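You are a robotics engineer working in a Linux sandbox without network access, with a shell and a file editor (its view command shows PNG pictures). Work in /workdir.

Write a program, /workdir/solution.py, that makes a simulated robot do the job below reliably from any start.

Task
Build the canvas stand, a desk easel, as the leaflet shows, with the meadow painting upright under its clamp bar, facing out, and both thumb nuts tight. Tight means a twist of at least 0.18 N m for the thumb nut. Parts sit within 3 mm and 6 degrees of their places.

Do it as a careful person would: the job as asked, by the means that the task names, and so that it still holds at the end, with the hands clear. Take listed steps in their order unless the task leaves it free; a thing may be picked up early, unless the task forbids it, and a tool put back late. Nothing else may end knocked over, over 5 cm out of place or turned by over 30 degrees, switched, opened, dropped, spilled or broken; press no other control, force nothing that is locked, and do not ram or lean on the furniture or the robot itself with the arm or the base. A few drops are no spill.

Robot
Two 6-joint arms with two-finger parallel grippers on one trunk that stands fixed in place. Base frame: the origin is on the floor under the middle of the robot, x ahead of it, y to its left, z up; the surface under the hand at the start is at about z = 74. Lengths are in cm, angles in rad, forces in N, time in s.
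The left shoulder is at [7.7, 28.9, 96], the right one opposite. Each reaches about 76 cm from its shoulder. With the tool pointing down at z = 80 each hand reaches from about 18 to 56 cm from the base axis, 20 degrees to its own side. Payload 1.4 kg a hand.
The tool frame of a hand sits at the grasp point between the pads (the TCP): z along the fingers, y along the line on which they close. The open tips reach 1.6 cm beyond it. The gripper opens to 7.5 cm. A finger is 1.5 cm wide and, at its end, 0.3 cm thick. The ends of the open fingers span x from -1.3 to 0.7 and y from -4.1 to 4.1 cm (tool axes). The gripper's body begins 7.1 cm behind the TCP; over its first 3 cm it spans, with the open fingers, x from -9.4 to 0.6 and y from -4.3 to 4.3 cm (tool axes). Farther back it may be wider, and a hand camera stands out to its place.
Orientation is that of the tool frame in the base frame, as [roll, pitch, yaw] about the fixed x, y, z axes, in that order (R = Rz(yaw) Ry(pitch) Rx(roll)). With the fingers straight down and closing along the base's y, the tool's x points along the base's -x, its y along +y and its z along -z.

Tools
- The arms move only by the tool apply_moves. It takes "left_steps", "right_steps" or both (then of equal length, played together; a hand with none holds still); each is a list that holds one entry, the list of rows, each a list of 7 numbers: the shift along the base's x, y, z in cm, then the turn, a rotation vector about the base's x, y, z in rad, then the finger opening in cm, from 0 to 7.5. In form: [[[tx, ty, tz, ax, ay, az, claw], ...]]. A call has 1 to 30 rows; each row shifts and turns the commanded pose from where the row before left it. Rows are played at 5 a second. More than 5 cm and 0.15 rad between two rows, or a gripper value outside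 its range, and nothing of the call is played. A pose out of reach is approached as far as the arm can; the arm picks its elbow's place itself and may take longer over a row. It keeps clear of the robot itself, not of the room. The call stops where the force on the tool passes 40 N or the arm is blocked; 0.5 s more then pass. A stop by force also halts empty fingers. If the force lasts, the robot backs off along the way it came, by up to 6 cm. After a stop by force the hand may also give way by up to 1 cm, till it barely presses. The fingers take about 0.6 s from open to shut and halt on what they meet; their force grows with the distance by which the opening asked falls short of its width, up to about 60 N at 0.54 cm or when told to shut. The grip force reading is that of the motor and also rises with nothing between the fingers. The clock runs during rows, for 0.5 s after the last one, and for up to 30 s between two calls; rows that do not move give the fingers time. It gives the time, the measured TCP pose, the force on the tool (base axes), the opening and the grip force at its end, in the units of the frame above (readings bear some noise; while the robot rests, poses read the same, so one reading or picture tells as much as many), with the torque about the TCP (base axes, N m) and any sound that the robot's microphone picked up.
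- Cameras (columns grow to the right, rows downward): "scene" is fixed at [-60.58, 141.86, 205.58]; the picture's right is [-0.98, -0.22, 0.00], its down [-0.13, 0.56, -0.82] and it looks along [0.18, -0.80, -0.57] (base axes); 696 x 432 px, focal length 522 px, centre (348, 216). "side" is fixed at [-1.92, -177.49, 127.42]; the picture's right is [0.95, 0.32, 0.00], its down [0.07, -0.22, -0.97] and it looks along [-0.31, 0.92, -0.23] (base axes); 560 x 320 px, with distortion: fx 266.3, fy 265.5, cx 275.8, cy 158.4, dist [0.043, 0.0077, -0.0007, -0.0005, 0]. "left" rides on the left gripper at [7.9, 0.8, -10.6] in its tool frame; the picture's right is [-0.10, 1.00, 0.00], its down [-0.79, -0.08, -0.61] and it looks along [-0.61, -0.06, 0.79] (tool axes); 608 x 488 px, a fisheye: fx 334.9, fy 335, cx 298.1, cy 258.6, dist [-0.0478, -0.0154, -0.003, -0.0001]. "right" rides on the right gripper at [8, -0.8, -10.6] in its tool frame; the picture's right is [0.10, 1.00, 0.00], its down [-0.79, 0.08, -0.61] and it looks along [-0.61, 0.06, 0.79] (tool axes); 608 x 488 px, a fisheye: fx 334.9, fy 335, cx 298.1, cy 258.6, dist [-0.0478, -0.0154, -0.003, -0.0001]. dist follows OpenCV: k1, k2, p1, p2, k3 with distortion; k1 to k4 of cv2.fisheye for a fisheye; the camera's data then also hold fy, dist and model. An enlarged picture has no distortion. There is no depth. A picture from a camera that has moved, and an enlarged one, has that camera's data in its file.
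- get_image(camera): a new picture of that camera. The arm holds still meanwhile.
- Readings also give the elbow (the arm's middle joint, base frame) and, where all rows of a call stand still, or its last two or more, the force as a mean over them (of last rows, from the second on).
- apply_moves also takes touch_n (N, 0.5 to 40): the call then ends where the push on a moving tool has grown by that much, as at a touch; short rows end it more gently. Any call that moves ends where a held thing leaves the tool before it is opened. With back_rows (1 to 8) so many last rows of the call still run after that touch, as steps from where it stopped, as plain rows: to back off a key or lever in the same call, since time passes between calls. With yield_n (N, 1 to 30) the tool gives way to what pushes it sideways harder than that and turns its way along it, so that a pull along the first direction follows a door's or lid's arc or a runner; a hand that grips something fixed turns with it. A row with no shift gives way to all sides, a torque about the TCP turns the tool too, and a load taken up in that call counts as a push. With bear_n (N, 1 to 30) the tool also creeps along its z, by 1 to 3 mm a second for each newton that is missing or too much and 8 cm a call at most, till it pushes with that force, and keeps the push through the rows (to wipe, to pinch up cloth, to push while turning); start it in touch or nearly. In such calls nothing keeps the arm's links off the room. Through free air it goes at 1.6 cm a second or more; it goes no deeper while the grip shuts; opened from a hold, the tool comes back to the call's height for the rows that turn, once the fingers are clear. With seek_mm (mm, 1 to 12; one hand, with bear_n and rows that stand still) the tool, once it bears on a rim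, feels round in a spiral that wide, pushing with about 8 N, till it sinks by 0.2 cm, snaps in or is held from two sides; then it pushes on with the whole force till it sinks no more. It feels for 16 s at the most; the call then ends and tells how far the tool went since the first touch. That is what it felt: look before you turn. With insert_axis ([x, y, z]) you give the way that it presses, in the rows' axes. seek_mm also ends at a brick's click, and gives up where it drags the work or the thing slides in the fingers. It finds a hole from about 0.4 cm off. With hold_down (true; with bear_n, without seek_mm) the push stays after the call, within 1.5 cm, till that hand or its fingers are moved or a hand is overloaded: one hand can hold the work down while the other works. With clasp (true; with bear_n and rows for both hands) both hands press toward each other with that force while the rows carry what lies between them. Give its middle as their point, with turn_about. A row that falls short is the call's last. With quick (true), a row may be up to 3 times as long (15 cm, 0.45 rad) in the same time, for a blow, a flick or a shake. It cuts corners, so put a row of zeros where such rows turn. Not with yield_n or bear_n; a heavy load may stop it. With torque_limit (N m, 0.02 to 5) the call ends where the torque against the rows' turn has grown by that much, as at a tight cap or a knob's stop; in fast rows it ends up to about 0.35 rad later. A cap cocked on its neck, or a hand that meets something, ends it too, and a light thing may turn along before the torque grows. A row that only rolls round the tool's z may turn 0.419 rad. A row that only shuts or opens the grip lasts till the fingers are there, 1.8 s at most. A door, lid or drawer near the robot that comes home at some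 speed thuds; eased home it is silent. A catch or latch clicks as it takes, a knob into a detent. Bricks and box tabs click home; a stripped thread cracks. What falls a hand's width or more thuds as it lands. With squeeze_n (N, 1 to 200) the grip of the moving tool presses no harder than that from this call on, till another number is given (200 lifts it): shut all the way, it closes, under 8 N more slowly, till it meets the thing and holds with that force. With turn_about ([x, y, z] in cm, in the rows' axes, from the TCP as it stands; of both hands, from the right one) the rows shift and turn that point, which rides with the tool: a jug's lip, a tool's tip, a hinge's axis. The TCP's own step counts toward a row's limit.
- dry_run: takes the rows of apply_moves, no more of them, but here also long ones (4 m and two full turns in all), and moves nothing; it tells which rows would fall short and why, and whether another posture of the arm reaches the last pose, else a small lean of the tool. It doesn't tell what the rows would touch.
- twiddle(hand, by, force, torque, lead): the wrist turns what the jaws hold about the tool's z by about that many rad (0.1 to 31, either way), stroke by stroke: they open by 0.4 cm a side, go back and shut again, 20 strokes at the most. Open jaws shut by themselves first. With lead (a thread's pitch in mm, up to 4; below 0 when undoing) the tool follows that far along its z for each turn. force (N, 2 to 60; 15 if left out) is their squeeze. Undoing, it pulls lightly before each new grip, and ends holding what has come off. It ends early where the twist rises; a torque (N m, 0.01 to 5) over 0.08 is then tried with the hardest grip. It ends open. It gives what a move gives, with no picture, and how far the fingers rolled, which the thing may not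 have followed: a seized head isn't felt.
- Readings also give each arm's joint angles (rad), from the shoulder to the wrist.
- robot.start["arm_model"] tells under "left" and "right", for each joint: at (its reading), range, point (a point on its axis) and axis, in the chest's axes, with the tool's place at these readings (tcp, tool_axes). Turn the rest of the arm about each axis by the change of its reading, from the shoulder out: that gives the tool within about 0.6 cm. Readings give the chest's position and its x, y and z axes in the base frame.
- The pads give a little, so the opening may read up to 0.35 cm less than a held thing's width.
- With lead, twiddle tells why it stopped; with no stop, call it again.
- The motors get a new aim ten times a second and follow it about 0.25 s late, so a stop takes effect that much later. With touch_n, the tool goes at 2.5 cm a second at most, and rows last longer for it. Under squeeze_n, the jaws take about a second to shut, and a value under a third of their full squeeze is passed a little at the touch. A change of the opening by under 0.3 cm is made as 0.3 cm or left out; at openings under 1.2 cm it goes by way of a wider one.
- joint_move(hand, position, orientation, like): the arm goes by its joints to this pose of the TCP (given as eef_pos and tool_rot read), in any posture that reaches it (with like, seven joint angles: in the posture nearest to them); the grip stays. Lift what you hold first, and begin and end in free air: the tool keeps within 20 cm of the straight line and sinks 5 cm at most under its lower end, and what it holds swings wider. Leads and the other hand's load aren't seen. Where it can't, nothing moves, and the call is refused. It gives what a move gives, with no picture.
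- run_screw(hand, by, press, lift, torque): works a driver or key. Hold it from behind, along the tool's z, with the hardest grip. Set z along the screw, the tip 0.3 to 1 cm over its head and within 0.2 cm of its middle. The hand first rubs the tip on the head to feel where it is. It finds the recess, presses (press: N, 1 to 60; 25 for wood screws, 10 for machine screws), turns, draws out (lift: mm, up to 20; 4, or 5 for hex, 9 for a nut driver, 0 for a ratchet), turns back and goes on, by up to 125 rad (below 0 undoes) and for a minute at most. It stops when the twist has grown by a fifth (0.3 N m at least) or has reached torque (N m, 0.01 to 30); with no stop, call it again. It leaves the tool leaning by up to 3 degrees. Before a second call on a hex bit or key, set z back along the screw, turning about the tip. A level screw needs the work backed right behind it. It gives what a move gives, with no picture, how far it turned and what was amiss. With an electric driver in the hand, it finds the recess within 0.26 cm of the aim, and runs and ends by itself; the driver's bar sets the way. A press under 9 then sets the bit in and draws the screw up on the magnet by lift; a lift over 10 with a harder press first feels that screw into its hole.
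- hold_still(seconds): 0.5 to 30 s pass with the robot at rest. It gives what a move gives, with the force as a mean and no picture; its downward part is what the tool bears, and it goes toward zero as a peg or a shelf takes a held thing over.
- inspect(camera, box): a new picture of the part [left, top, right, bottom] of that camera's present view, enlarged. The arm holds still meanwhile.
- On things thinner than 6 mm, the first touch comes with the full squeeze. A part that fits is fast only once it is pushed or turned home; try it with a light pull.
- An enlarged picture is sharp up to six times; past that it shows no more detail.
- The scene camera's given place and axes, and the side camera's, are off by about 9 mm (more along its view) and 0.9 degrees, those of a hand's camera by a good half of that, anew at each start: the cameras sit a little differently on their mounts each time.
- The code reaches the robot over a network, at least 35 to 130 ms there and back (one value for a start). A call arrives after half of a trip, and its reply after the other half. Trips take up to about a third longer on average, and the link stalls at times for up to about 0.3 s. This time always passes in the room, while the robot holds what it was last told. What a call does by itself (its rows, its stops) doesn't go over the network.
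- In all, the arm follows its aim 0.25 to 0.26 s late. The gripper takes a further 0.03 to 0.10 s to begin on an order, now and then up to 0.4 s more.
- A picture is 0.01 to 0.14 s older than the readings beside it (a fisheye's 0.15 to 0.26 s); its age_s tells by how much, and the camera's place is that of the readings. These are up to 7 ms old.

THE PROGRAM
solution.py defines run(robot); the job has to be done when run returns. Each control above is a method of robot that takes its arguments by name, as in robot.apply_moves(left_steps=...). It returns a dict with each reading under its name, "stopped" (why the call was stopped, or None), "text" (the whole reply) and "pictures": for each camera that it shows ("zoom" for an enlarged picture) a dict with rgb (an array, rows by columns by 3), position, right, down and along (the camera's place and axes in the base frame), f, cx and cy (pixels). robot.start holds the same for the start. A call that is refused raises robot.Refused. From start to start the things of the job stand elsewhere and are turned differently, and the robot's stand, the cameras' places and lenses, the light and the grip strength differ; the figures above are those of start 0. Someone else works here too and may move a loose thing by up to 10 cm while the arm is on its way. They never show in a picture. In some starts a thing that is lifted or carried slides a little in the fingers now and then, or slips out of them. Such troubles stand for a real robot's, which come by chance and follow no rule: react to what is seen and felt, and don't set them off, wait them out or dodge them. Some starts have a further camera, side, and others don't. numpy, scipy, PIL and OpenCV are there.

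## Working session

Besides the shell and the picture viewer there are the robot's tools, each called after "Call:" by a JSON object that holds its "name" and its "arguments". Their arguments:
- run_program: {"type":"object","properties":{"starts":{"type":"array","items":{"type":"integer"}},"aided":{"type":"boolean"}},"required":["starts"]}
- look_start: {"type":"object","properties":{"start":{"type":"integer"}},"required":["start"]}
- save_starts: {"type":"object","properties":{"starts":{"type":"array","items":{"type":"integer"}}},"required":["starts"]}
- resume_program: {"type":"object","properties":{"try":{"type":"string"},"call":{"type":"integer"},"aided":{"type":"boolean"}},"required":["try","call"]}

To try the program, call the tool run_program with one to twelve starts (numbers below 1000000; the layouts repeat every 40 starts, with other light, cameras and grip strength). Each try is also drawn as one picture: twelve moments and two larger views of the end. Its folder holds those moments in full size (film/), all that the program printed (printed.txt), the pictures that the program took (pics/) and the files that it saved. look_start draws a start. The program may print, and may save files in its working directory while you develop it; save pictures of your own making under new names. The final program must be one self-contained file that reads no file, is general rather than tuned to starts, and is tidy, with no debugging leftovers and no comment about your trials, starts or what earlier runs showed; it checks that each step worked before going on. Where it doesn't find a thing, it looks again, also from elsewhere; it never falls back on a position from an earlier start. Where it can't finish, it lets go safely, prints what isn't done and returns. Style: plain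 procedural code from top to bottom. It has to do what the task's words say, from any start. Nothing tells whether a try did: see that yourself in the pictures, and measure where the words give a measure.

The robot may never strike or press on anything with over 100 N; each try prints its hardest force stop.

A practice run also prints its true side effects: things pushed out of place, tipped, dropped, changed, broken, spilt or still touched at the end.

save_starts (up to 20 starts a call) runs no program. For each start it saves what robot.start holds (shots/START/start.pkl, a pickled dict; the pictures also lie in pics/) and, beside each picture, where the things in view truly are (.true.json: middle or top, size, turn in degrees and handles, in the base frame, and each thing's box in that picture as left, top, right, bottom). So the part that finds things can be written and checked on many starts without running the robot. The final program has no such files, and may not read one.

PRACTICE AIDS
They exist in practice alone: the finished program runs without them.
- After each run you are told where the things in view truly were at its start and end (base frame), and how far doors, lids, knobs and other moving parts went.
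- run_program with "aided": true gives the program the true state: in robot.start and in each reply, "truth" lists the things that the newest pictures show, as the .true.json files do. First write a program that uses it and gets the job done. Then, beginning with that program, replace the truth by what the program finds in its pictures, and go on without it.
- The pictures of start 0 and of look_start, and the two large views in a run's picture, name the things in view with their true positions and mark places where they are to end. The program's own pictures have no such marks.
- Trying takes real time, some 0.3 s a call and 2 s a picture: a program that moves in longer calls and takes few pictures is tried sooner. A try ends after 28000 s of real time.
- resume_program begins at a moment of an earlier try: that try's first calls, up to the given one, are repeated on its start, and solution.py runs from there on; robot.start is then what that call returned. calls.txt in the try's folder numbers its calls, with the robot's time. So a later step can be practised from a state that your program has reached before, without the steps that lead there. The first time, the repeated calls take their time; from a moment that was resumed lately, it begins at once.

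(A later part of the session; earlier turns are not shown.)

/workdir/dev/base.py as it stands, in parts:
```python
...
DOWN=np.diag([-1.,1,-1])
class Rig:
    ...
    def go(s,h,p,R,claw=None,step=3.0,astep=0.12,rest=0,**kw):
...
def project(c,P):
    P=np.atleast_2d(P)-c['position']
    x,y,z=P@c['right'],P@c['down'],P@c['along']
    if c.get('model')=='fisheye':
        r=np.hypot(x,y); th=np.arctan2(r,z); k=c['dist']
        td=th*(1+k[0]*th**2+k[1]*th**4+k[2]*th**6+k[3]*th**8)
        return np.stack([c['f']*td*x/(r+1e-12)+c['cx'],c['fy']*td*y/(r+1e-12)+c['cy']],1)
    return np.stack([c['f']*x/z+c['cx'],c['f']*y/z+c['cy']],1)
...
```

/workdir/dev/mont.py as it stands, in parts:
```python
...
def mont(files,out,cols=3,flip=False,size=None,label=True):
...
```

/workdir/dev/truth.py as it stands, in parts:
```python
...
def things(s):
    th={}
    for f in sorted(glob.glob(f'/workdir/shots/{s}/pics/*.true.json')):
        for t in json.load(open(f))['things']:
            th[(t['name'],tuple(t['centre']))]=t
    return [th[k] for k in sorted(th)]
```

View /workdir/tmp/a.png

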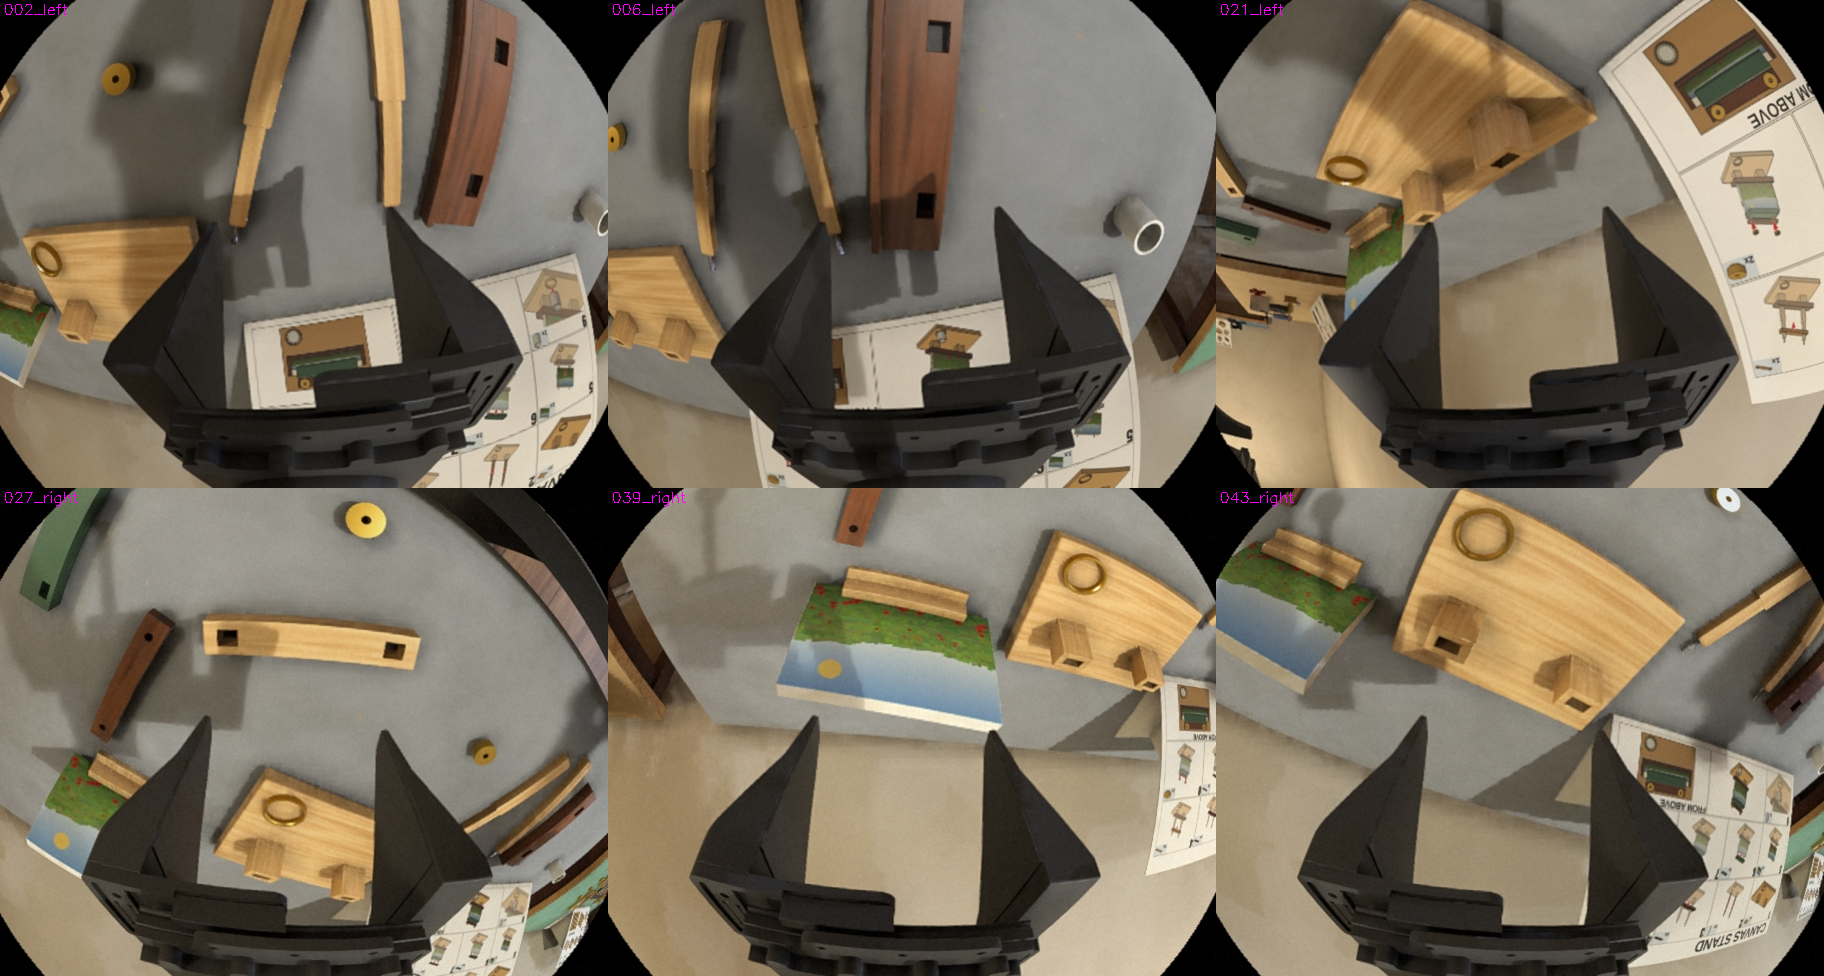

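```bash
cd /workdir; cat > dev/vis0.py <<'EOF'
"""measuring tool: parametric models + edge fit"""
import numpy as np, cv2, json, glob, pickle
from scipy.spatial.transform import Rotation as Ro
def rot(v): return Ro.from_rotvec(np.asarray(v,float)).as_matrix()
def frame(R=np.eye(3),p=(0,0,0)):
    T=np.eye(4); T[:3,:3]=R; T[:3,3]=p; return T
inv=np.linalg.inv
def app(T,P): return P@T[:3,:3].T+T[:3,3]
def unit(v): return v/(np.linalg.norm(v,axis=-1,keepdims=True)+1e-12)
def load(f):
    c=json.load(open(f[:-4]+'.json')); c['rgb']=cv2.imread(f)[:,:,::-1].copy(); return c
def cam_pose(c):
    R=np.array([c['right'],c['down'],c['along']]).T
    u,_,vt=np.linalg.svd(R); return frame(u@vt,c['position'])
def project(c,P):
    x,y,z=P[...,0],P[...,1],P[...,2]
    if c.get('model')=='fisheye':
        r=np.hypot(x,y)+1e-9; th=np.minimum(np.arctan2(r,z),1.45); k=c['dist']; t2=th*th
        s=th*(1+t2*(k[0]+t2*(k[1]+t2*(k[2]+t2*k[3]))))/r
    else: s=1/np.maximum(z,1e-3)
    return np.stack([c['f']*s*x+c['cx']-OFF,c.get('fy',c['f'])*s*y+c['cy']-OFF],-1)
OFF=0.5
def rays(c,uv):
    uv=np.asarray(uv,float)
    x=(uv[...,0]+OFF-c['cx'])/c['f']; y=(uv[...,1]+OFF-c['cy'])/c.get('fy',c['f'])
    if c.get('model')!='fisheye': return unit(np.stack([x,y,np.ones_like(x)],-1))
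    rd=np.hypot(x,y)+1e-9; th=rd.copy(); k=c['dist']
    for _ in range(12):
        t2=th*th; th=np.minimum(rd/(1+t2*(k[0]+t2*(k[1]+t2*(k[2]+t2*k[3])))),1.45)
    return np.stack([np.sin(th)*x/rd,np.sin(th)*y/rd,np.cos(th)],-1)

class M:
    def __init__(s): s.rows=[]; s.boxes=[]
    def edge(s,a,b,n1,n2,kind=0,n=8,T=np.eye(4),m=0.08):
        a=np.array(a,float);b=np.array(b,float);R=T[:3,:3]
        for t in m+(1-2*m)*(np.arange(n)+.5)/n:
            s.rows.append(np.r_[app(T,a+t*(b-a)),R@unit(b-a),R@np.array(n1,float),R@np.array(n2,float),kind])
    def box(s,lo,hi,T=np.eye(4),n=(8,8,8),skip=()):
        lo=np.array(lo,float);hi=np.array(hi,float); s.boxes.append((T,lo,hi)); E=np.eye(3)
        for k in range(3):
            i,j=(k+1)%3,(k+2)%3
            for si in (-1,1):
                for sj in (-1,1):
                    if (i,si) in skip or (j,sj) in skip: continue
                    a=lo.copy(); a[i]=hi[i] if si>0 else lo[i]; a[j]=hi[j] if sj>0 else lo[j]; b=a.copy(); b[k]=hi[k]
                    s.edge(a,b,si*E[i],sj*E[j],0,n[k],T)
    def rim(s,cx,cy,z,w,d,T=np.eye(4),n=4,up=1):
        c=[(cx-w/2,cy-d/2,z),(cx+w/2,cy-d/2,z),(cx+w/2,cy+d/2,z),(cx-w/2,cy+d/2,z)]
        for i in range(4): s.edge(c[i],c[(i+1)%4],(0,0,up),(0,0,up),0,n,T)
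    def circle(s,cx,cy,z,r,n=24,T=np.eye(4),up=1,out=0):
        R=T[:3,:3]
        for a in np.arange(n)*2*np.pi/n:
            e=np.array([np.cos(a),np.sin(a),0])
            s.rows.append(np.r_[app(T,np.array([cx,cy,z])+r*e),R@[-e[1],e[0],0],R@[0,0,up],R@(e*out if out else np.array([0,0,up])),0])
    def tube(s,cx,cy,z0,z1,r,n=5,T=np.eye(4),k=36):
        d=np.pi/k
        for a in np.arange(k)*2*d:
            x,y=cx+r*np.cos(a),cy+r*np.sin(a)
            s.edge((x,y,z0),(x,y,z1),(np.cos(a-d),np.sin(a-d),0),(np.cos(a+d),np.sin(a+d),0),1,n,T)
    def done(s):
        s.A=np.array(s.rows); return s
D=dict(bt=1.5,bx=11,by=8.5,sx=6.0,sy=4.6,sz=6.2,tilt=0.21,sw=3.3,sd=2.5,hw=2.08,hd=1.28,rx=7.0,ry=-5.0,ro=2.3,ri=1.95,rz=2.1,
       ul=13.0,ut=21.1,us=23.1,uw=1.4,ur=0.28,
       lt=1.4,lh=2.1,ll=0.55,ly=1.3,lw=2.08,ld=1.28,lx=6.0,
       kw=1.48,kd=1.28,kx=6.0,ky=0,cy=1.25,cw=1.48,cd=1.28,cx=6.0,hr=0.4,hx=6.0,nh=0.4,nr=0.33,ci=1.55)
def model(name,D=D):
    m=M()
    if name=='easel base':
        m.box((-D['bx'],-D['by'],0),(D['bx'],D['by'],D['bt']),n=(16,12,2))
        for sg in (-1,1):
            T=frame(rot([-D['tilt'],0,0]),(sg*D['sx'],D['sy'],D['sz']))
            m.box((-D['sw']/2,-D['sd']/2,-4.3),(D['sw']/2,D['sd']/2,0),T,n=(6,5,6),skip=[(2,-1)])
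            m.rim(0,0,0,D['hw'],D['hd'],T)
        m.circle(D['rx'],D['ry'],D['rz'],D['ro'],out=1); m.circle(D['rx'],D['ry'],D['rz'],D['ri'])
    elif name=='easel upright':
        m.box((-1,-.6,0),(1,.6,D['ul']),n=(3,2,14)); m.box((-D['uw']/2,-.6,D['ul']),(D['uw']/2,.6,D['ut']),n=(3,2,10),skip=[(2,-1)])
        m.tube(0,0,D['ut'],D['us'],D['ur']); m.circle(0,0,D['us'],D['ur'],8,out=1)
    elif name=='easel ledge':
        m.box((-10,-2.6+D['ll'],0),(10,2.6,D['lt']),n=(16,5,2),skip=[(1,-1)]); m.box((-10,-2.6,0),(10,-2.6+D['ll'],D['lh']),n=(16,1,2))
        for sg in (-1,1): m.rim(sg*D['lx'],D['ly'],D['lt'],D['lw'],D['ld'])
    elif name=='back rail':
        m.box((-7.8,-1.35,0),(7.8,1.35,1.8),n=(16,4,2))
        for sg in (-1,1): m.rim(sg*D['kx'],D['ky'],1.8,D['kw'],D['kd'])
    elif name=='clamp bar':
        m.box((-7.8,-2.55,0),(7.8,2.55,2.0),n=(16,6,2))
        for sg in (-1,1): m.rim(sg*D['cx'],D['cy'],2.0,D['cw'],D['cd'])
    elif name=='head rail':
        m.box((-7.8,-1.2,0),(7.8,1.2,1.2),n=(16,4,2))
        for sg in (-1,1): m.circle(sg*D['hx'],0,1.2,D['hr'],12)
    elif name=='thumb nut':
        m.circle(0,0,1.4,1.3,out=1); m.circle(0,0,1.4,D['nr'],10); m.circle(0,0,D['nh'],1.3,up=-1,out=1); m.tube(0,0,D['nh'],1.4,1.3,3)
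    elif name=='small brush cup':
        m.circle(0,0,4.2,1.85,out=1); m.circle(0,0,4.2,D['ci']); m.circle(0,0,0,1.85,up=-1,out=1); m.tube(0,0,0,4.2,1.85,6)
    elif name=='poppy meadow painting':
        m.box((-9,-.8,0),(9,.8,13),n=(16,2,12))
    else: return None
    return m.done()
def true_pose(t,D=D):
    c=np.array(t['centre'],float); R=rot([0,0,np.radians(t['yaw'])])
    if t['name']=='easel upright':
        R=R@rot([-np.pi/2,0,0]); return frame(R,c-R[:,2]*23.1/2)
    return frame(R,(c[0],c[1],t['foot_top_z'][0]))
def hidden(boxes,eye,P):
    out=np.zeros(len(P),bool)
    for T,lo,hi in boxes:
        Ti=inv(T); e=app(Ti,eye); d=app(Ti,P)-e; d[np.abs(d)<1e-9]=1e-9
        t0=(lo+0.03-e)/d; t1=(hi-0.03-e)/d
        a=np.minimum(t0,t1).max(1); b=np.maximum(t0,t1).min(1)
        out|=(a<b)&(a<1)&(b>0)
    return out
def visible(m,T):
    eye=inv(T)[:3,3]; A=m.A; v=unit(eye-A[:,:3])
    f1=(v*A[:,6:9]).sum(1); f2=(v*A[:,9:12]).sum(1)
    ok=np.where(A[:,12]==1,f1*f2<0,np.maximum(f1,f2)>0.05)
    return ok&~hidden(m.boxes,eye,A[:,:3])
def feat(c):
    if 'feat' not in c:
        a=cv2.GaussianBlur(c['rgb'].astype(np.float32),(0,0),0.7); l=np.log(a+25)
        c['feat']=np.dstack([l.mean(2)*0.7,(l[...,0]-l[...,2])*1.0,(l[...,1]-(l[...,0]+l[...,2])/2)*1.5]).astype(np.float32)
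    return c['feat']
def handmask(c):
    if 'hm' not in c:
        H,W=c['rgb'].shape[:2]; r=rays(c,np.stack(np.meshgrid(np.arange(W),np.arange(H)),-1))
        dark=(cv2.GaussianBlur(c['rgb'],(0,0),1.5).max(2)<75)&(np.ptp(cv2.GaussianBlur(c['rgb'],(0,0),1.5),axis=2)<18)&(r[...,1]>-0.2)
        dark=cv2.morphologyEx(dark.astype(np.uint8),cv2.MORPH_OPEN,np.ones((5,5),np.uint8))
        c['hm']=cv2.dilate(dark,np.ones((9,9),np.uint8))>0
    return c['hm']
def measure(c,P,tan,L,near=None):
    uv=project(c,P); t=unit(project(c,P+0.02*tan)-uv); n=np.stack([-t[:,1],t[:,0]],1)
    H,W=c['rgb'].shape[:2]; s=np.arange(-L-1,L+2,0.5)
    ok=(uv[:,0]>3)&(uv[:,0]<W-4)&(uv[:,1]>3)&(uv[:,1]<H-4)&(P[:,2]>0)
    ok[ok]&=~handmask(c)[uv[ok,1].astype(int),uv[ok,0].astype(int)]
    pr=0
    for o in (-2,0,2):
        q=(uv+o*t)[:,None]+s[None,:,None]*n[:,None]
        pr=pr+cv2.remap(feat(c),q[...,0].astype(np.float32),q[...,1].astype(np.float32),cv2.INTER_LINEAR,borderMode=cv2.BORDER_REPLICATE)/3
    g=np.linalg.norm(pr[:,2:]-pr[:,:-2],axis=2); s=s[1:-1]
    pk=(g[:,1:-1]>=g[:,2:])&(g[:,1:-1]>g[:,:-2])
    sc=np.where(pk,np.sqrt(g[:,1:-1])*np.exp(-0.5*(s[1:-1]/(0.6*L))**2),0)
    i=sc.argmax(1)+1; r=np.arange(len(P)); a,b,d=g[r,i-1],g[r,i],g[r,i+1]
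    off=s[i]+0.5*0.5*(a-d)/np.minimum(a-2*b+d,-1e-9)
    ok&=(sc.max(1)>0)&(b>0.012)
    return ok,uv+off[:,None]*n,n,b
def draw(c,items,scale=1):
    im=cv2.resize(c['rgb'][:,:,::-1],None,fx=scale,fy=scale,interpolation=cv2.INTER_CUBIC)
    for m,T in items:
        v=visible(m,T); P=app(T,m.A[v,:3]); P=P[P[:,2]>0]
        for u in (project(c,P)+.5)*scale-.5:
            if np.abs(u).max()<5000: cv2.circle(im,(int(u[0]*16),int(u[1]*16)),16,(255,0,255),-1,cv2.LINE_AA,4)
    return im
def pert(x): return frame(rot(x[:3]),x[3:])
def coarse(c,items,rng=0.12):
    """camera turn that best lays the models on the picture's edges"""
    F=feat(c); gx=cv2.Sobel(F,cv2.CV_32F,1,0)/8; gy=cv2.Sobel(F,cv2.CV_32F,0,1)/8
    P=np.vstack([app(T,m.A[visible(m,T),:3]) for m,T in items]); t=np.vstack([m.A[visible(m,T),3:6]@T[:3,:3].T for m,T in items])
    uv=project(c,P); tt=unit(project(c,P+.02*t)-uv); k=np.round(np.arctan2(tt[:,0],-tt[:,1])/np.pi*12).astype(int)%12
    G=np.stack([cv2.GaussianBlur(cv2.dilate(np.minimum(np.linalg.norm((gx*np.cos(a)+gy*np.sin(a))*[.3,1,1],axis=2),0.06).astype(np.float32)*~handmask(c),np.ones((3,3))),(0,0),2) for a in np.arange(12)*np.pi/12])
    H,W=F.shape[:2]; best=(-1,None)
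    for a in np.arange(-rng,rng,0.012):
        for b in np.arange(-rng,rng,0.012):
            for g in np.arange(-0.09,0.091,0.03):
                R=rot([a,b,g]); u=np.round(project(c,P@R.T)).astype(int); ok=(u[:,0]>=0)&(u[:,0]<W)&(u[:,1]>=0)&(u[:,1]<H)
                sc=G[k[ok],u[ok,1],u[ok,0]].sum()
                if sc>best[0]: best=(sc,R)
    return frame(best[1])
def fit(cams,items,Ls=(10,7,5,3,3,2,2)):
    X=np.eye(4)
    for L in Ls:
        J=[];r=[]
        for c in cams:
            z=1 if c.get('model')=='fisheye' else min(c['f']/335,2.5)
            for m,T in items:
                T=X@T; v=visible(m,T); P=app(T,m.A[v,:3])
                ok,q,n,g=measure(c,P,m.A[v,3:6]@T[:3,:3].T,L*z)
                P,q,n=P[ok],q[ok],n[ok]
                if not len(P): continue
                uv=project(c,P); G=np.stack([((project(c,P+1e-3*e)-uv)*n).sum(1)/1e-3 for e in np.eye(3)],1)
                J.append(np.hstack([np.cross(P,G),G])/z); r.append(((q-uv)*n).sum(1)/z)
        J=np.vstack(J);r=np.concatenate(r); x=np.zeros(6)
        for _ in range(8):
            w=1/(1+((r-J@x)/(0.25*L))**2); x=np.linalg.solve(J.T@(J*w[:,None])+np.diag([100]*3+[1]*3),J.T@(w*r))
        X=pert(x)@X
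    e=np.abs(r-J@x)
    return X,np.median(e),(e<1).mean(),len(e)
EOF
cat > dev/m1.py <<'EOF'
import sys; sys.path.insert(0,'dev')
from vis0 import *; from truth import things; from mont import mont
np.set_printoptions(precision=2,suppress=True)
W=[(model(t['name']),true_pose(t)) for t in things(0) if model(t['name'])]
out=[];res={}
for f in sorted(glob.glob('runs/005_start0/pics/*_left.png')+glob.glob('runs/005_start0/pics/*_right.png')):
    c=load(f); C=cam_pose(c); items=[(m,inv(C)@T) for m,T in W]
    X0=coarse(c,items); items=[(m,X0@T) for m,T in items]
    X,e,fr,n=fit([c],items); items=[(m,X@T) for m,T in items]
    Ct=C@inv(X@X0); res[f]=Ct
    print(f[-14:],round(e,2),round(fr,2),n,'dpos',Ct[:3,3]-C[:3,3],'drot',np.degrees(Ro.from_matrix(Ct[:3,:3]@C[:3,:3].T).as_rotvec()))
    out.append(draw(c,items))
pickle.dump(res,open('tmp/cams005.pkl','wb'))
mont([out[i] for i in (0,2,7,8,11,12)],'tmp/a.png',3)
EOF
time python3 dev/m1.py
```

```text
s/000_left.png 0.53 0.79 767 dpos [-0.5  -0.65 -0.04] drot [-0.34 -1.64  2.51]
/000_right.png 0.49 0.8 809 dpos [-0.2   0.25 -0.11] drot [-3.02  1.13 -0.95]
s/002_left.png 0.49 0.74 438 dpos [-0.58 -0.44  0.  ] drot [-0.48 -2.26  2.67]
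s/006_left.png 0.62 0.69 397 dpos [-0.46 -0.36 -0.06] drot [-0.14 -2.26  2.78]
s/010_left.png 0.55 0.7 342 dpos [-0.34 -0.38  0.32] drot [-1.77 -1.61  2.78]
s/014_left.png 0.33 0.81 123 dpos [-0.71 -0.75  0.32] drot [ 0.15 -2.92  3.3 ]
s/018_left.png 0.57 0.7 550 dpos [-0.76 -0.47  0.47] drot [-1.33  0.4   2.24]
s/021_left.png 0.56 0.79 311 dpos [-0.93 -0.13  0.02] drot [-1.22  0.1   2.23]
/027_right.png 0.56 0.76 828 dpos [-0.33  0.04  0.17] drot [-2.67  1.64 -1.38]
/031_right.png 0.55 0.76 419 dpos [-0.35  0.86 -0.49] drot [ 1.35  1.84 -1.54]
/035_right.png 0.59 0.69 430 dpos [-0.16  0.04  0.13] drot [ 0.53  2.9  -0.84]
/039_right.png 0.73 0.62 332 dpos [-0.13  0.73  0.42] drot [-0.59  4.26 -2.54]
/043_right.png 0.68 0.65 377 dpos [ 0.61 -0.88 -0.03] drot [-4.62  6.5   0.34]
real	0m7.320s
user	0m7.035s
sys	0m0.356s
```

View /workdir/tmp/a.png

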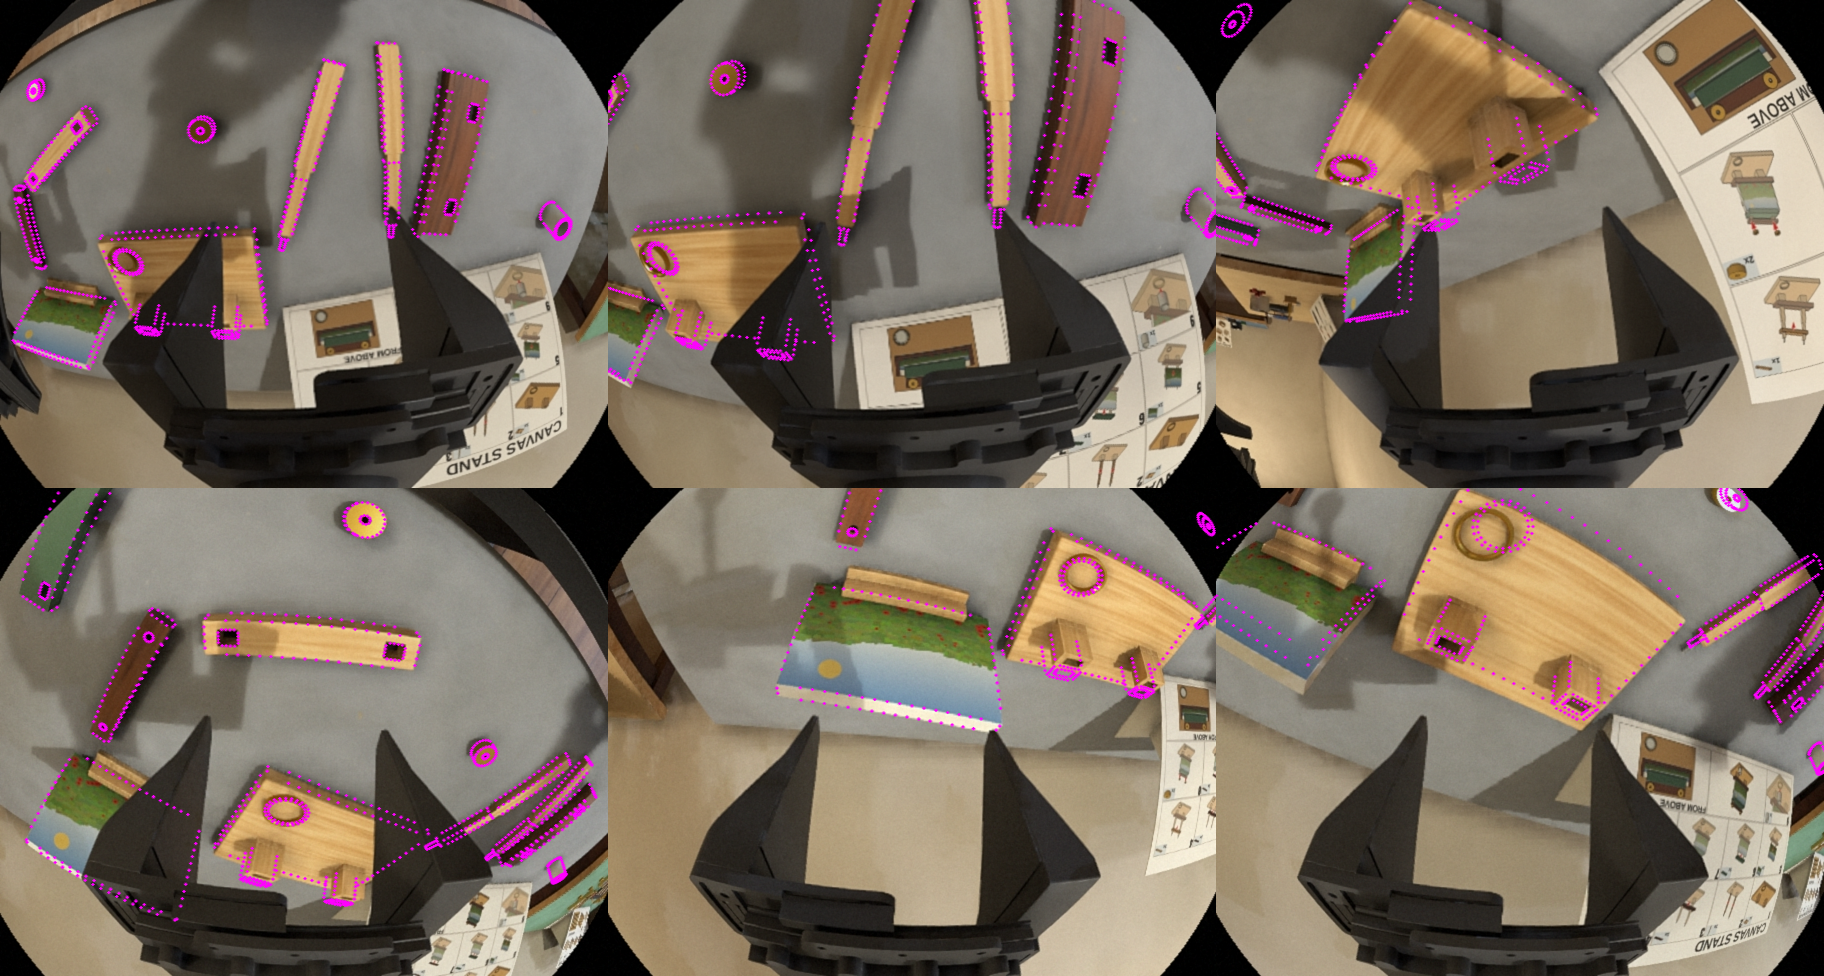

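```bash
cd /workdir; cat > dev/bundle.py <<'EOF'
import sys; sys.path.insert(0,'dev')
import vis0
from vis0 import *; from truth import things; from mont import mont
np.set_printoptions(precision=2,suppress=True)
def shots(run):
    S=[]
    for f in sorted(glob.glob(f'{run}/pics/*.png')):
        if f.endswith('_left.png') or f.endswith('_right.png'): S.append([f])
        elif f.endswith('_zoom.png') and S: S[-1].append(f)
    return S
def bundle(S,cams,TH,D,keys,Ls,prior=0.3):
    D=dict(D); obj=[true_pose(t) for t in TH]; dO=np.zeros((len(TH),3)); D0=dict(D)
    names=sorted({t['name'] for t in TH}); nk=len(keys); no=len(TH); N=nk+3*no+6*len(S)
    def opose(i):
        c=np.array(TH[i]['centre']); return frame(p=c+[dO[i,0],dO[i,1],0])@frame(rot([0,0,dO[i,2]]))@frame(p=-c)@obj[i]
    for L in Ls:
        ms={n:model(n,D) for n in names}
        dm={n:np.stack([(model(n,{**D,k:D[k]+1e-4}).A[:,:3]-ms[n].A[:,:3])/1e-4 for k in keys],2) for n in names}
        J=[];r=[]
        for si,sh in enumerate(S):
            Ci=inv(cams[si])
            for c in sh:
                z=1 if c.get('model')=='fisheye' else min(c['f']/335,2.5)
                for i,t in enumerate(TH):
                    m=ms[t['name']]; O=opose(i); T=Ci@O; v=np.where(visible(m,T))[0]; P=app(T,m.A[v,:3])
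                    if not len(P): continue
                    ok,q,n,g=measure(c,P,m.A[v,3:6]@T[:3,:3].T,L*z); ok&=np.linalg.norm(P,axis=1)<48
                    P,q,n,v=P[ok],q[ok],n[ok],v[ok]
                    if not len(P): continue
                    uv=project(c,P); G=np.stack([((project(c,P+1e-3*e)-uv)*n).sum(1)/1e-3 for e in np.eye(3)],1)
                    j=np.zeros((len(P),N)); j[:,nk+3*no+6*si:nk+3*no+6*si+6]=np.hstack([np.cross(P,G),G])
                    j[:,:nk]=np.einsum('na,nak->nk',G@T[:3,:3],dm[t['name']][v])
                    Gw=G@Ci[:3,:3]; Pw=app(O,m.A[v,:3])-t['centre']
                    j[:,nk+3*i:nk+3*i+3]=np.c_[Gw[:,:2],np.cross(Pw,Gw)[:,2]]
                    J.append(j/z**.5); r.append(((q-uv)*n).sum(1)/z**.5)
        J=np.vstack(J); r=np.concatenate(r); x=np.zeros(N)
        pw=np.r_[np.full(nk,(0.5/prior)**2),np.tile([(1/.03)**2,(1/.03)**2,(1/.005)**2],no),np.tile([10]*3+[.1]*3,len(S))]
        cur=np.r_[[D[k]-D0[k] for k in keys],dO.ravel(),np.zeros(6*len(S))]
        for _ in range(8):
            w=1/(1+((r-J@x)/(0.25*L))**2); H=J.T@(J*w[:,None])+np.diag(pw); x=np.linalg.solve(H,J.T@(w*r)-pw*cur)
        for a,k in enumerate(keys): D[k]+=x[a]
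        dO+=x[nk:nk+3*no].reshape(-1,3)
        for si in range(len(S)): cams[si]=cams[si]@inv(pert(x[nk+3*no+6*si:][:6]))
    sd=np.sqrt(np.diag(np.linalg.inv(H)))[:nk]*0.7
    print('med',np.median(np.abs(r-J@x)),len(r)); print(' '.join(f'{k}={D[k]:.3f}({s:.3f})' for k,s in zip(keys,sd)))
    return D,[opose(i) for i in range(no)]
if __name__=='__main__':
    F=shots('runs/005_start0'); S=[[load(f) for f in sh] for sh in F]
    res=pickle.load(open('tmp/cams005.pkl','rb')); cams=[res[sh[0]] for sh in F]
    TH=[t for t in things(0) if model(t['name'])]
    B=true_pose([t for t in TH if t['name']=='easel base'][0])
    def tri(obs):
        A=0;b=0
        for i,uv in obs:
            d=cams[i][:3,:3]@rays(S[i][0],uv); Q=np.eye(3)-np.outer(d,d); A=A+Q; b=b+Q@cams[i][:3,3]
        return app(inv(B),np.linalg.solve(A,b))
    print(tri([(7,(289,160)),(11,(542,197))]),tri([(7,(209,219)),(11,(462,174))]),tri([(7,(129,170)),(11,(476,86)),(8,(284,322))]))
EOF
python3 dev/bundle.py
```

```text
[-6.32  2.75  6.16] [5.97 2.95 6.04] [ 7.32 -5.67  2.47]
```

```bash
cd /workdir; cat > dev/m2.py <<'EOF'
import sys; sys.path.insert(0,'dev')
from bundle import *
F=shots('runs/005_start0'); S=[[load(f) for f in sh] for sh in F]
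res=pickle.load(open('tmp/cams005.pkl','rb')); cams=[res[sh[0]] for sh in F]
TH=[t for t in things(0) if model(t['name'])]
D.update(sy=2.9,sz=6.1,rx=7.3,ry=-5.3,ul=12.2,ro=2.5,ri=2.05)
W=[(model(t['name']),true_pose(t)) for t in TH]
for i in (11,12,7):
    c=S[i][0]; C=cams[i]; items=[(m,inv(C)@T) for m,T in W]
    X0=coarse(c,items); items=[(m,X0@T) for m,T in items]
    X,e,fr,n=fit([c],items,(16,12,10,7,5,3,3,2)); cams[i]=C@inv(X@X0); print(e,fr,n)
keys=[k for k in D if k not in('bx','by')]
D2,O=bundle(S,cams,TH,D,keys,(6,6,4,4,3,3))
D2,O=bundle(S,cams,TH,D2,keys,(4,3,3,2,2,1.5,1.5))
pickle.dump((D2,cams,O),open('tmp/b005.pkl','wb'))
for sh,C1,f in zip(S,cams,F):
    C=cam_pose(sh[0]); print(f[0][-14:],'dpos',C1[:3,3]-C[:3,3],'drot',np.degrees(Ro.from_matrix(C1[:3,:3]@C[:3,:3].T).as_rotvec()))
out=[]
for sh,C in zip(S,cams):
    for c in sh[1:]: out.append(draw(c,[(model(t['name'],D2),inv(C)@T) for t,T in zip(TH,O)]))
out+= [draw(S[i][0],[(model(t['name'],D2),inv(cams[i])@T) for t,T in zip(TH,O)]) for i in (7,12)]
mont([out[i] for i in (0,1,3,6,7,8,10,11,12,15,18,19)],'tmp/a.png',4,size=480)
EOF
time python3 dev/m2.py
```

```text
0.6751692480740543 0.6306068601583114 379
0.6945777025203986 0.6297029702970297 505
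0.5891769502421252 0.7191601049868767 381
med 0.4331223945832118 6629
bt=1.980(0.011) sx=6.010(0.004) sy=2.762(0.010) sz=6.116(0.010) tilt=0.200(0.002) sw=3.577(0.008) sd=2.689(0.009) hw=1.976(0.020) hd=1.255(0.028) rx=7.524(0.009) ry=-5.622(0.011) ro=2.236(0.006) ri=2.235(0.006) rz=2.238(0.011) ul=11.943(0.015) ut=20.632(0.015) us=22.976(0.016) uw=1.430(0.005) ur=0.228(0.004) lt=1.350(0.013) lh=1.990(0.013) ll=0.672(0.006) ly=1.285(0.006) lw=2.094(0.012) ld=1.320(0.009) lx=6.015(0.007) kw=1.505(0.009) kd=1.296(0.009) kx=6.016(0.005) ky=-0.008(0.005) cy=1.193(0.012) cw=1.461(0.021) cd=1.272(0.021) cx=6.000(0.012) hr=0.378(0.004) hx=5.990(0.006) nh=0.403(0.005) nr=0.237(0.007) ci=1.511(0.004)
med 0.36379835784770287 6308
bt=2.056(0.013) sx=6.007(0.005) sy=2.731(0.013) sz=6.172(0.012) tilt=0.179(0.003) sw=3.583(0.009) sd=2.680(0.011) hw=1.997(0.021) hd=1.132(0.028) rx=7.520(0.011) ry=-5.642(0.013) ro=2.224(0.007) ri=2.224(0.007) rz=2.306(0.013) ul=11.957(0.016) ut=20.653(0.018) us=22.980(0.018) uw=1.428(0.006) ur=0.262(0.006) lt=1.366(0.014) lh=2.022(0.014) ll=0.682(0.006) ly=1.280(0.007) lw=2.066(0.017) ld=1.311(0.012) lx=5.997(0.010) kw=1.511(0.009) kd=1.278(0.011) kx=6.013(0.005) ky=-0.006(0.006) cy=1.187(0.013) cw=1.459(0.023) cd=1.272(0.023) cx=5.999(0.013) hr=0.344(0.005) hx=5.953(0.007) nh=0.400(0.006) nr=0.228(0.006) ci=1.512(0.005)
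s/000_left.png dpos [-0.39 -0.73 -0.02] drot [-0.25 -1.47  2.53]
/000_right.png dpos [-0.18  0.38 -0.08] drot [-3.18  1.2  -0.97]
s/002_left.png dpos [-0.31 -0.69 -0.01] drot [ 0.09 -1.57  2.66]
s/006_left.png dpos [-0.2  -0.52  0.05] drot [ 0.3  -1.56  2.71]
s/010_left.png dpos [-0.32 -0.48  0.4 ] drot [-1.22 -1.25  2.4 ]
s/014_left.png dpos [-0.45 -0.62  0.49] drot [ 0.01 -2.1   3.08]
s/018_left.png dpos [-0.85 -0.39  0.15] drot [-1.64 -0.4   2.13]
s/021_left.png dpos [-1.52 -0.   -0.22] drot [-1.87 -0.83  2.72]
/027_right.png dpos [-0.22  0.06  0.23] drot [-2.72  1.92 -1.37]
/031_right.png dpos [ 0.04  0.96 -0.13] drot [ 0.84  2.71 -1.43]
/035_right.png dpos [-0.19  0.66  0.13] drot [-1.    2.87 -1.33]
/039_right.png dpos [0.03 0.64 0.22] drot [-0.9   4.13 -2.15]
/043_right.png dpos [-0.63 -0.69 -0.08] drot [-3.57  7.76 -1.36]
real	0m32.315s
user	0m32.671s
sys	0m0.570s
```

View /workdir/tmp/a.png

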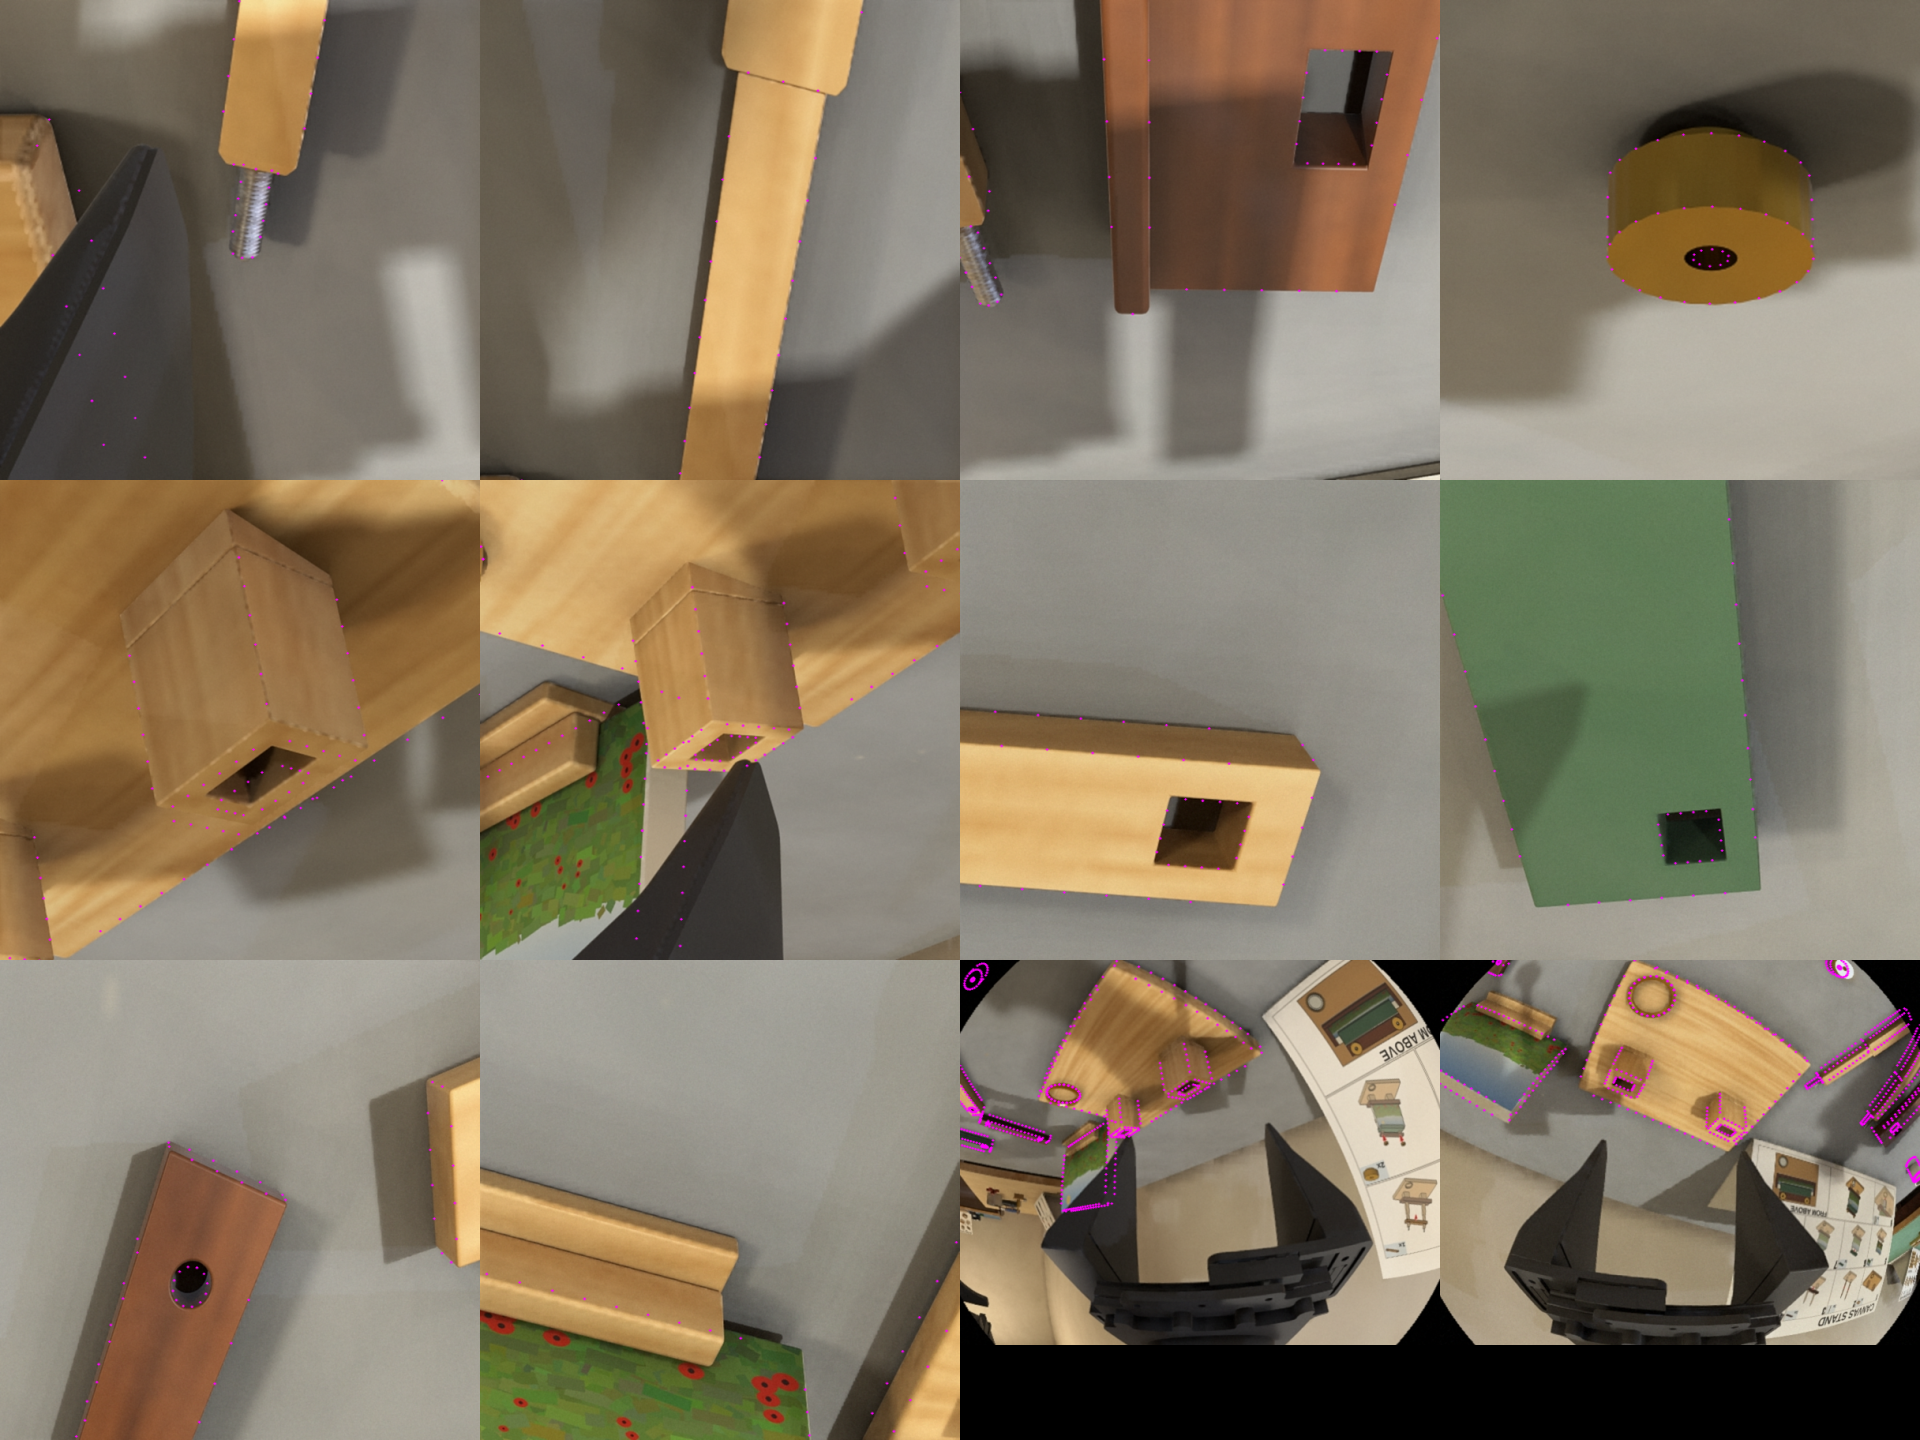

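```bash
cd /workdir; cat >> dev/base.py <<'EOF'
LO=np.array([-2.583,-1.536,0.035,-1.536,-1.536,-2.059]); HI=np.array([3.019,2.059,3.054,1.536,1.536,2.059])
R0=np.array([[0,0,1.],[0,1,0],[-1,0,0]])
def ik(h,p,R):
    M=np.diag([1,-1.,1]) if h=='left' else np.eye(3)
    p=M@np.asarray(p,float); R=M@R@M
    W=p-13.13*R[:,2]-4.4*R[:,0]-[6,-30,96]
    q1=np.arctan2(W[1],W[0]); A=rot([0,0,-q1])@R@R0.T
    be=-np.arcsin(np.clip(A[1,0],-1,1)); ph=np.arctan2(-A[2,0],A[0,0]); q7=np.arctan2(-A[1,2],A[1,1])
    r=np.hypot(W[0],W[1])-2-7.4*np.cos(ph); z=W[2]+7.4*np.sin(ph)
    L1,L2=26.4,25.224; ce=(r*r+z*z-L1*L1-L2*L2)/(2*L1*L2); e=np.arccos(np.clip(ce,-1,1))
    q2=np.arctan2(r,z)-np.arctan2(L2*np.sin(e),L1+L2*np.cos(e)); q4=e+0.2402
    q=np.array([q1,q2,q4,ph-(q2+q4-np.pi/2),be,q7])
    return q,min((q-LO).min(),(HI-q).min(),(L1+L2-np.hypot(r,z))/10)
EOF
cat dev/base.py > solution.py; cat >> solution.py <<'EOF'
def run(robot):
    g=Rig(robot); log=[]
    rng=np.random.default_rng(1)
    B=np.array([t['centre'] for t in robot.start['truth'] if t['name']=='easel base'][0])
    def snap(h,tag):
        r=robot.get_image(camera=h); c=r['pictures'][h]
        log.append(dict(h=h,tag=tag,cam=c,read={k:v for k,v in g.last.items() if k.startswith(h)},cmd=g.cmd[h])); return c
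    for h,o,sg in (('right','left',-1),('left','right',1)):
        g.go(o,g.cmd[o][0]*[1,1,0]+[0,0,100],DOWN)
        g.go(o,[22,-sg*48,100],rot([0,0,-sg*0.8])@DOWN)
        n=0
        while n<22:
            yaw=rng.uniform(-2.2,2.2); tilt=rng.uniform(0,0.8); az=rng.uniform(-np.pi,np.pi)
            R=rot([tilt*np.cos(az),tilt*np.sin(az),0])@rot([0,0,yaw])@DOWN
            d=R@np.array([-np.sin(.3),0,np.cos(.3)]); cam=B+rng.normal(size=3)*[3,3,0]-rng.uniform(24,34)*d
            p=cam-R@np.array([7.9,0,-10.6]); q,m=ik(h,p,R)
            if m<0.12 or p[2]<88 or cam[2]<92 or p[0]>54: continue
            p0,Rp=g.cmd[h]; w=Ro.from_matrix(R@Rp.T).as_rotvec()
            if min(ik(h,p0+t*(p-p0),rot(t*w)@Rp)[1] for t in np.linspace(.1,1,10))<0.05: continue
            r=g.go(h,p,R,rest=3); c=snap(h,'view'); n+=1
            if n<3: print(q.round(3),r[h+'_joint angles'])
        g.go(h,[34,sg*10,100],DOWN)
        g.go(h,[33,-3,88],rot([0,0,-sg*0.3])@DOWN,rest=3); snap(h,'fine')
        if h=='right':
          for ax in range(3):
            for s in [1]*4+[-1]*5:
                p,R=g.cmd[h]; r=g.go(h,p+0.1*s*np.eye(3)[ax],R,rest=1); snap(h,'fine')
                print(ax,np.round(g.cmd[h][0],2),r[h+'_eef_pos'],r[h+'_ft_force'])
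    pickle.dump(log,open('log.pkl','wb'))
EOF
```

```text
(no output)
```

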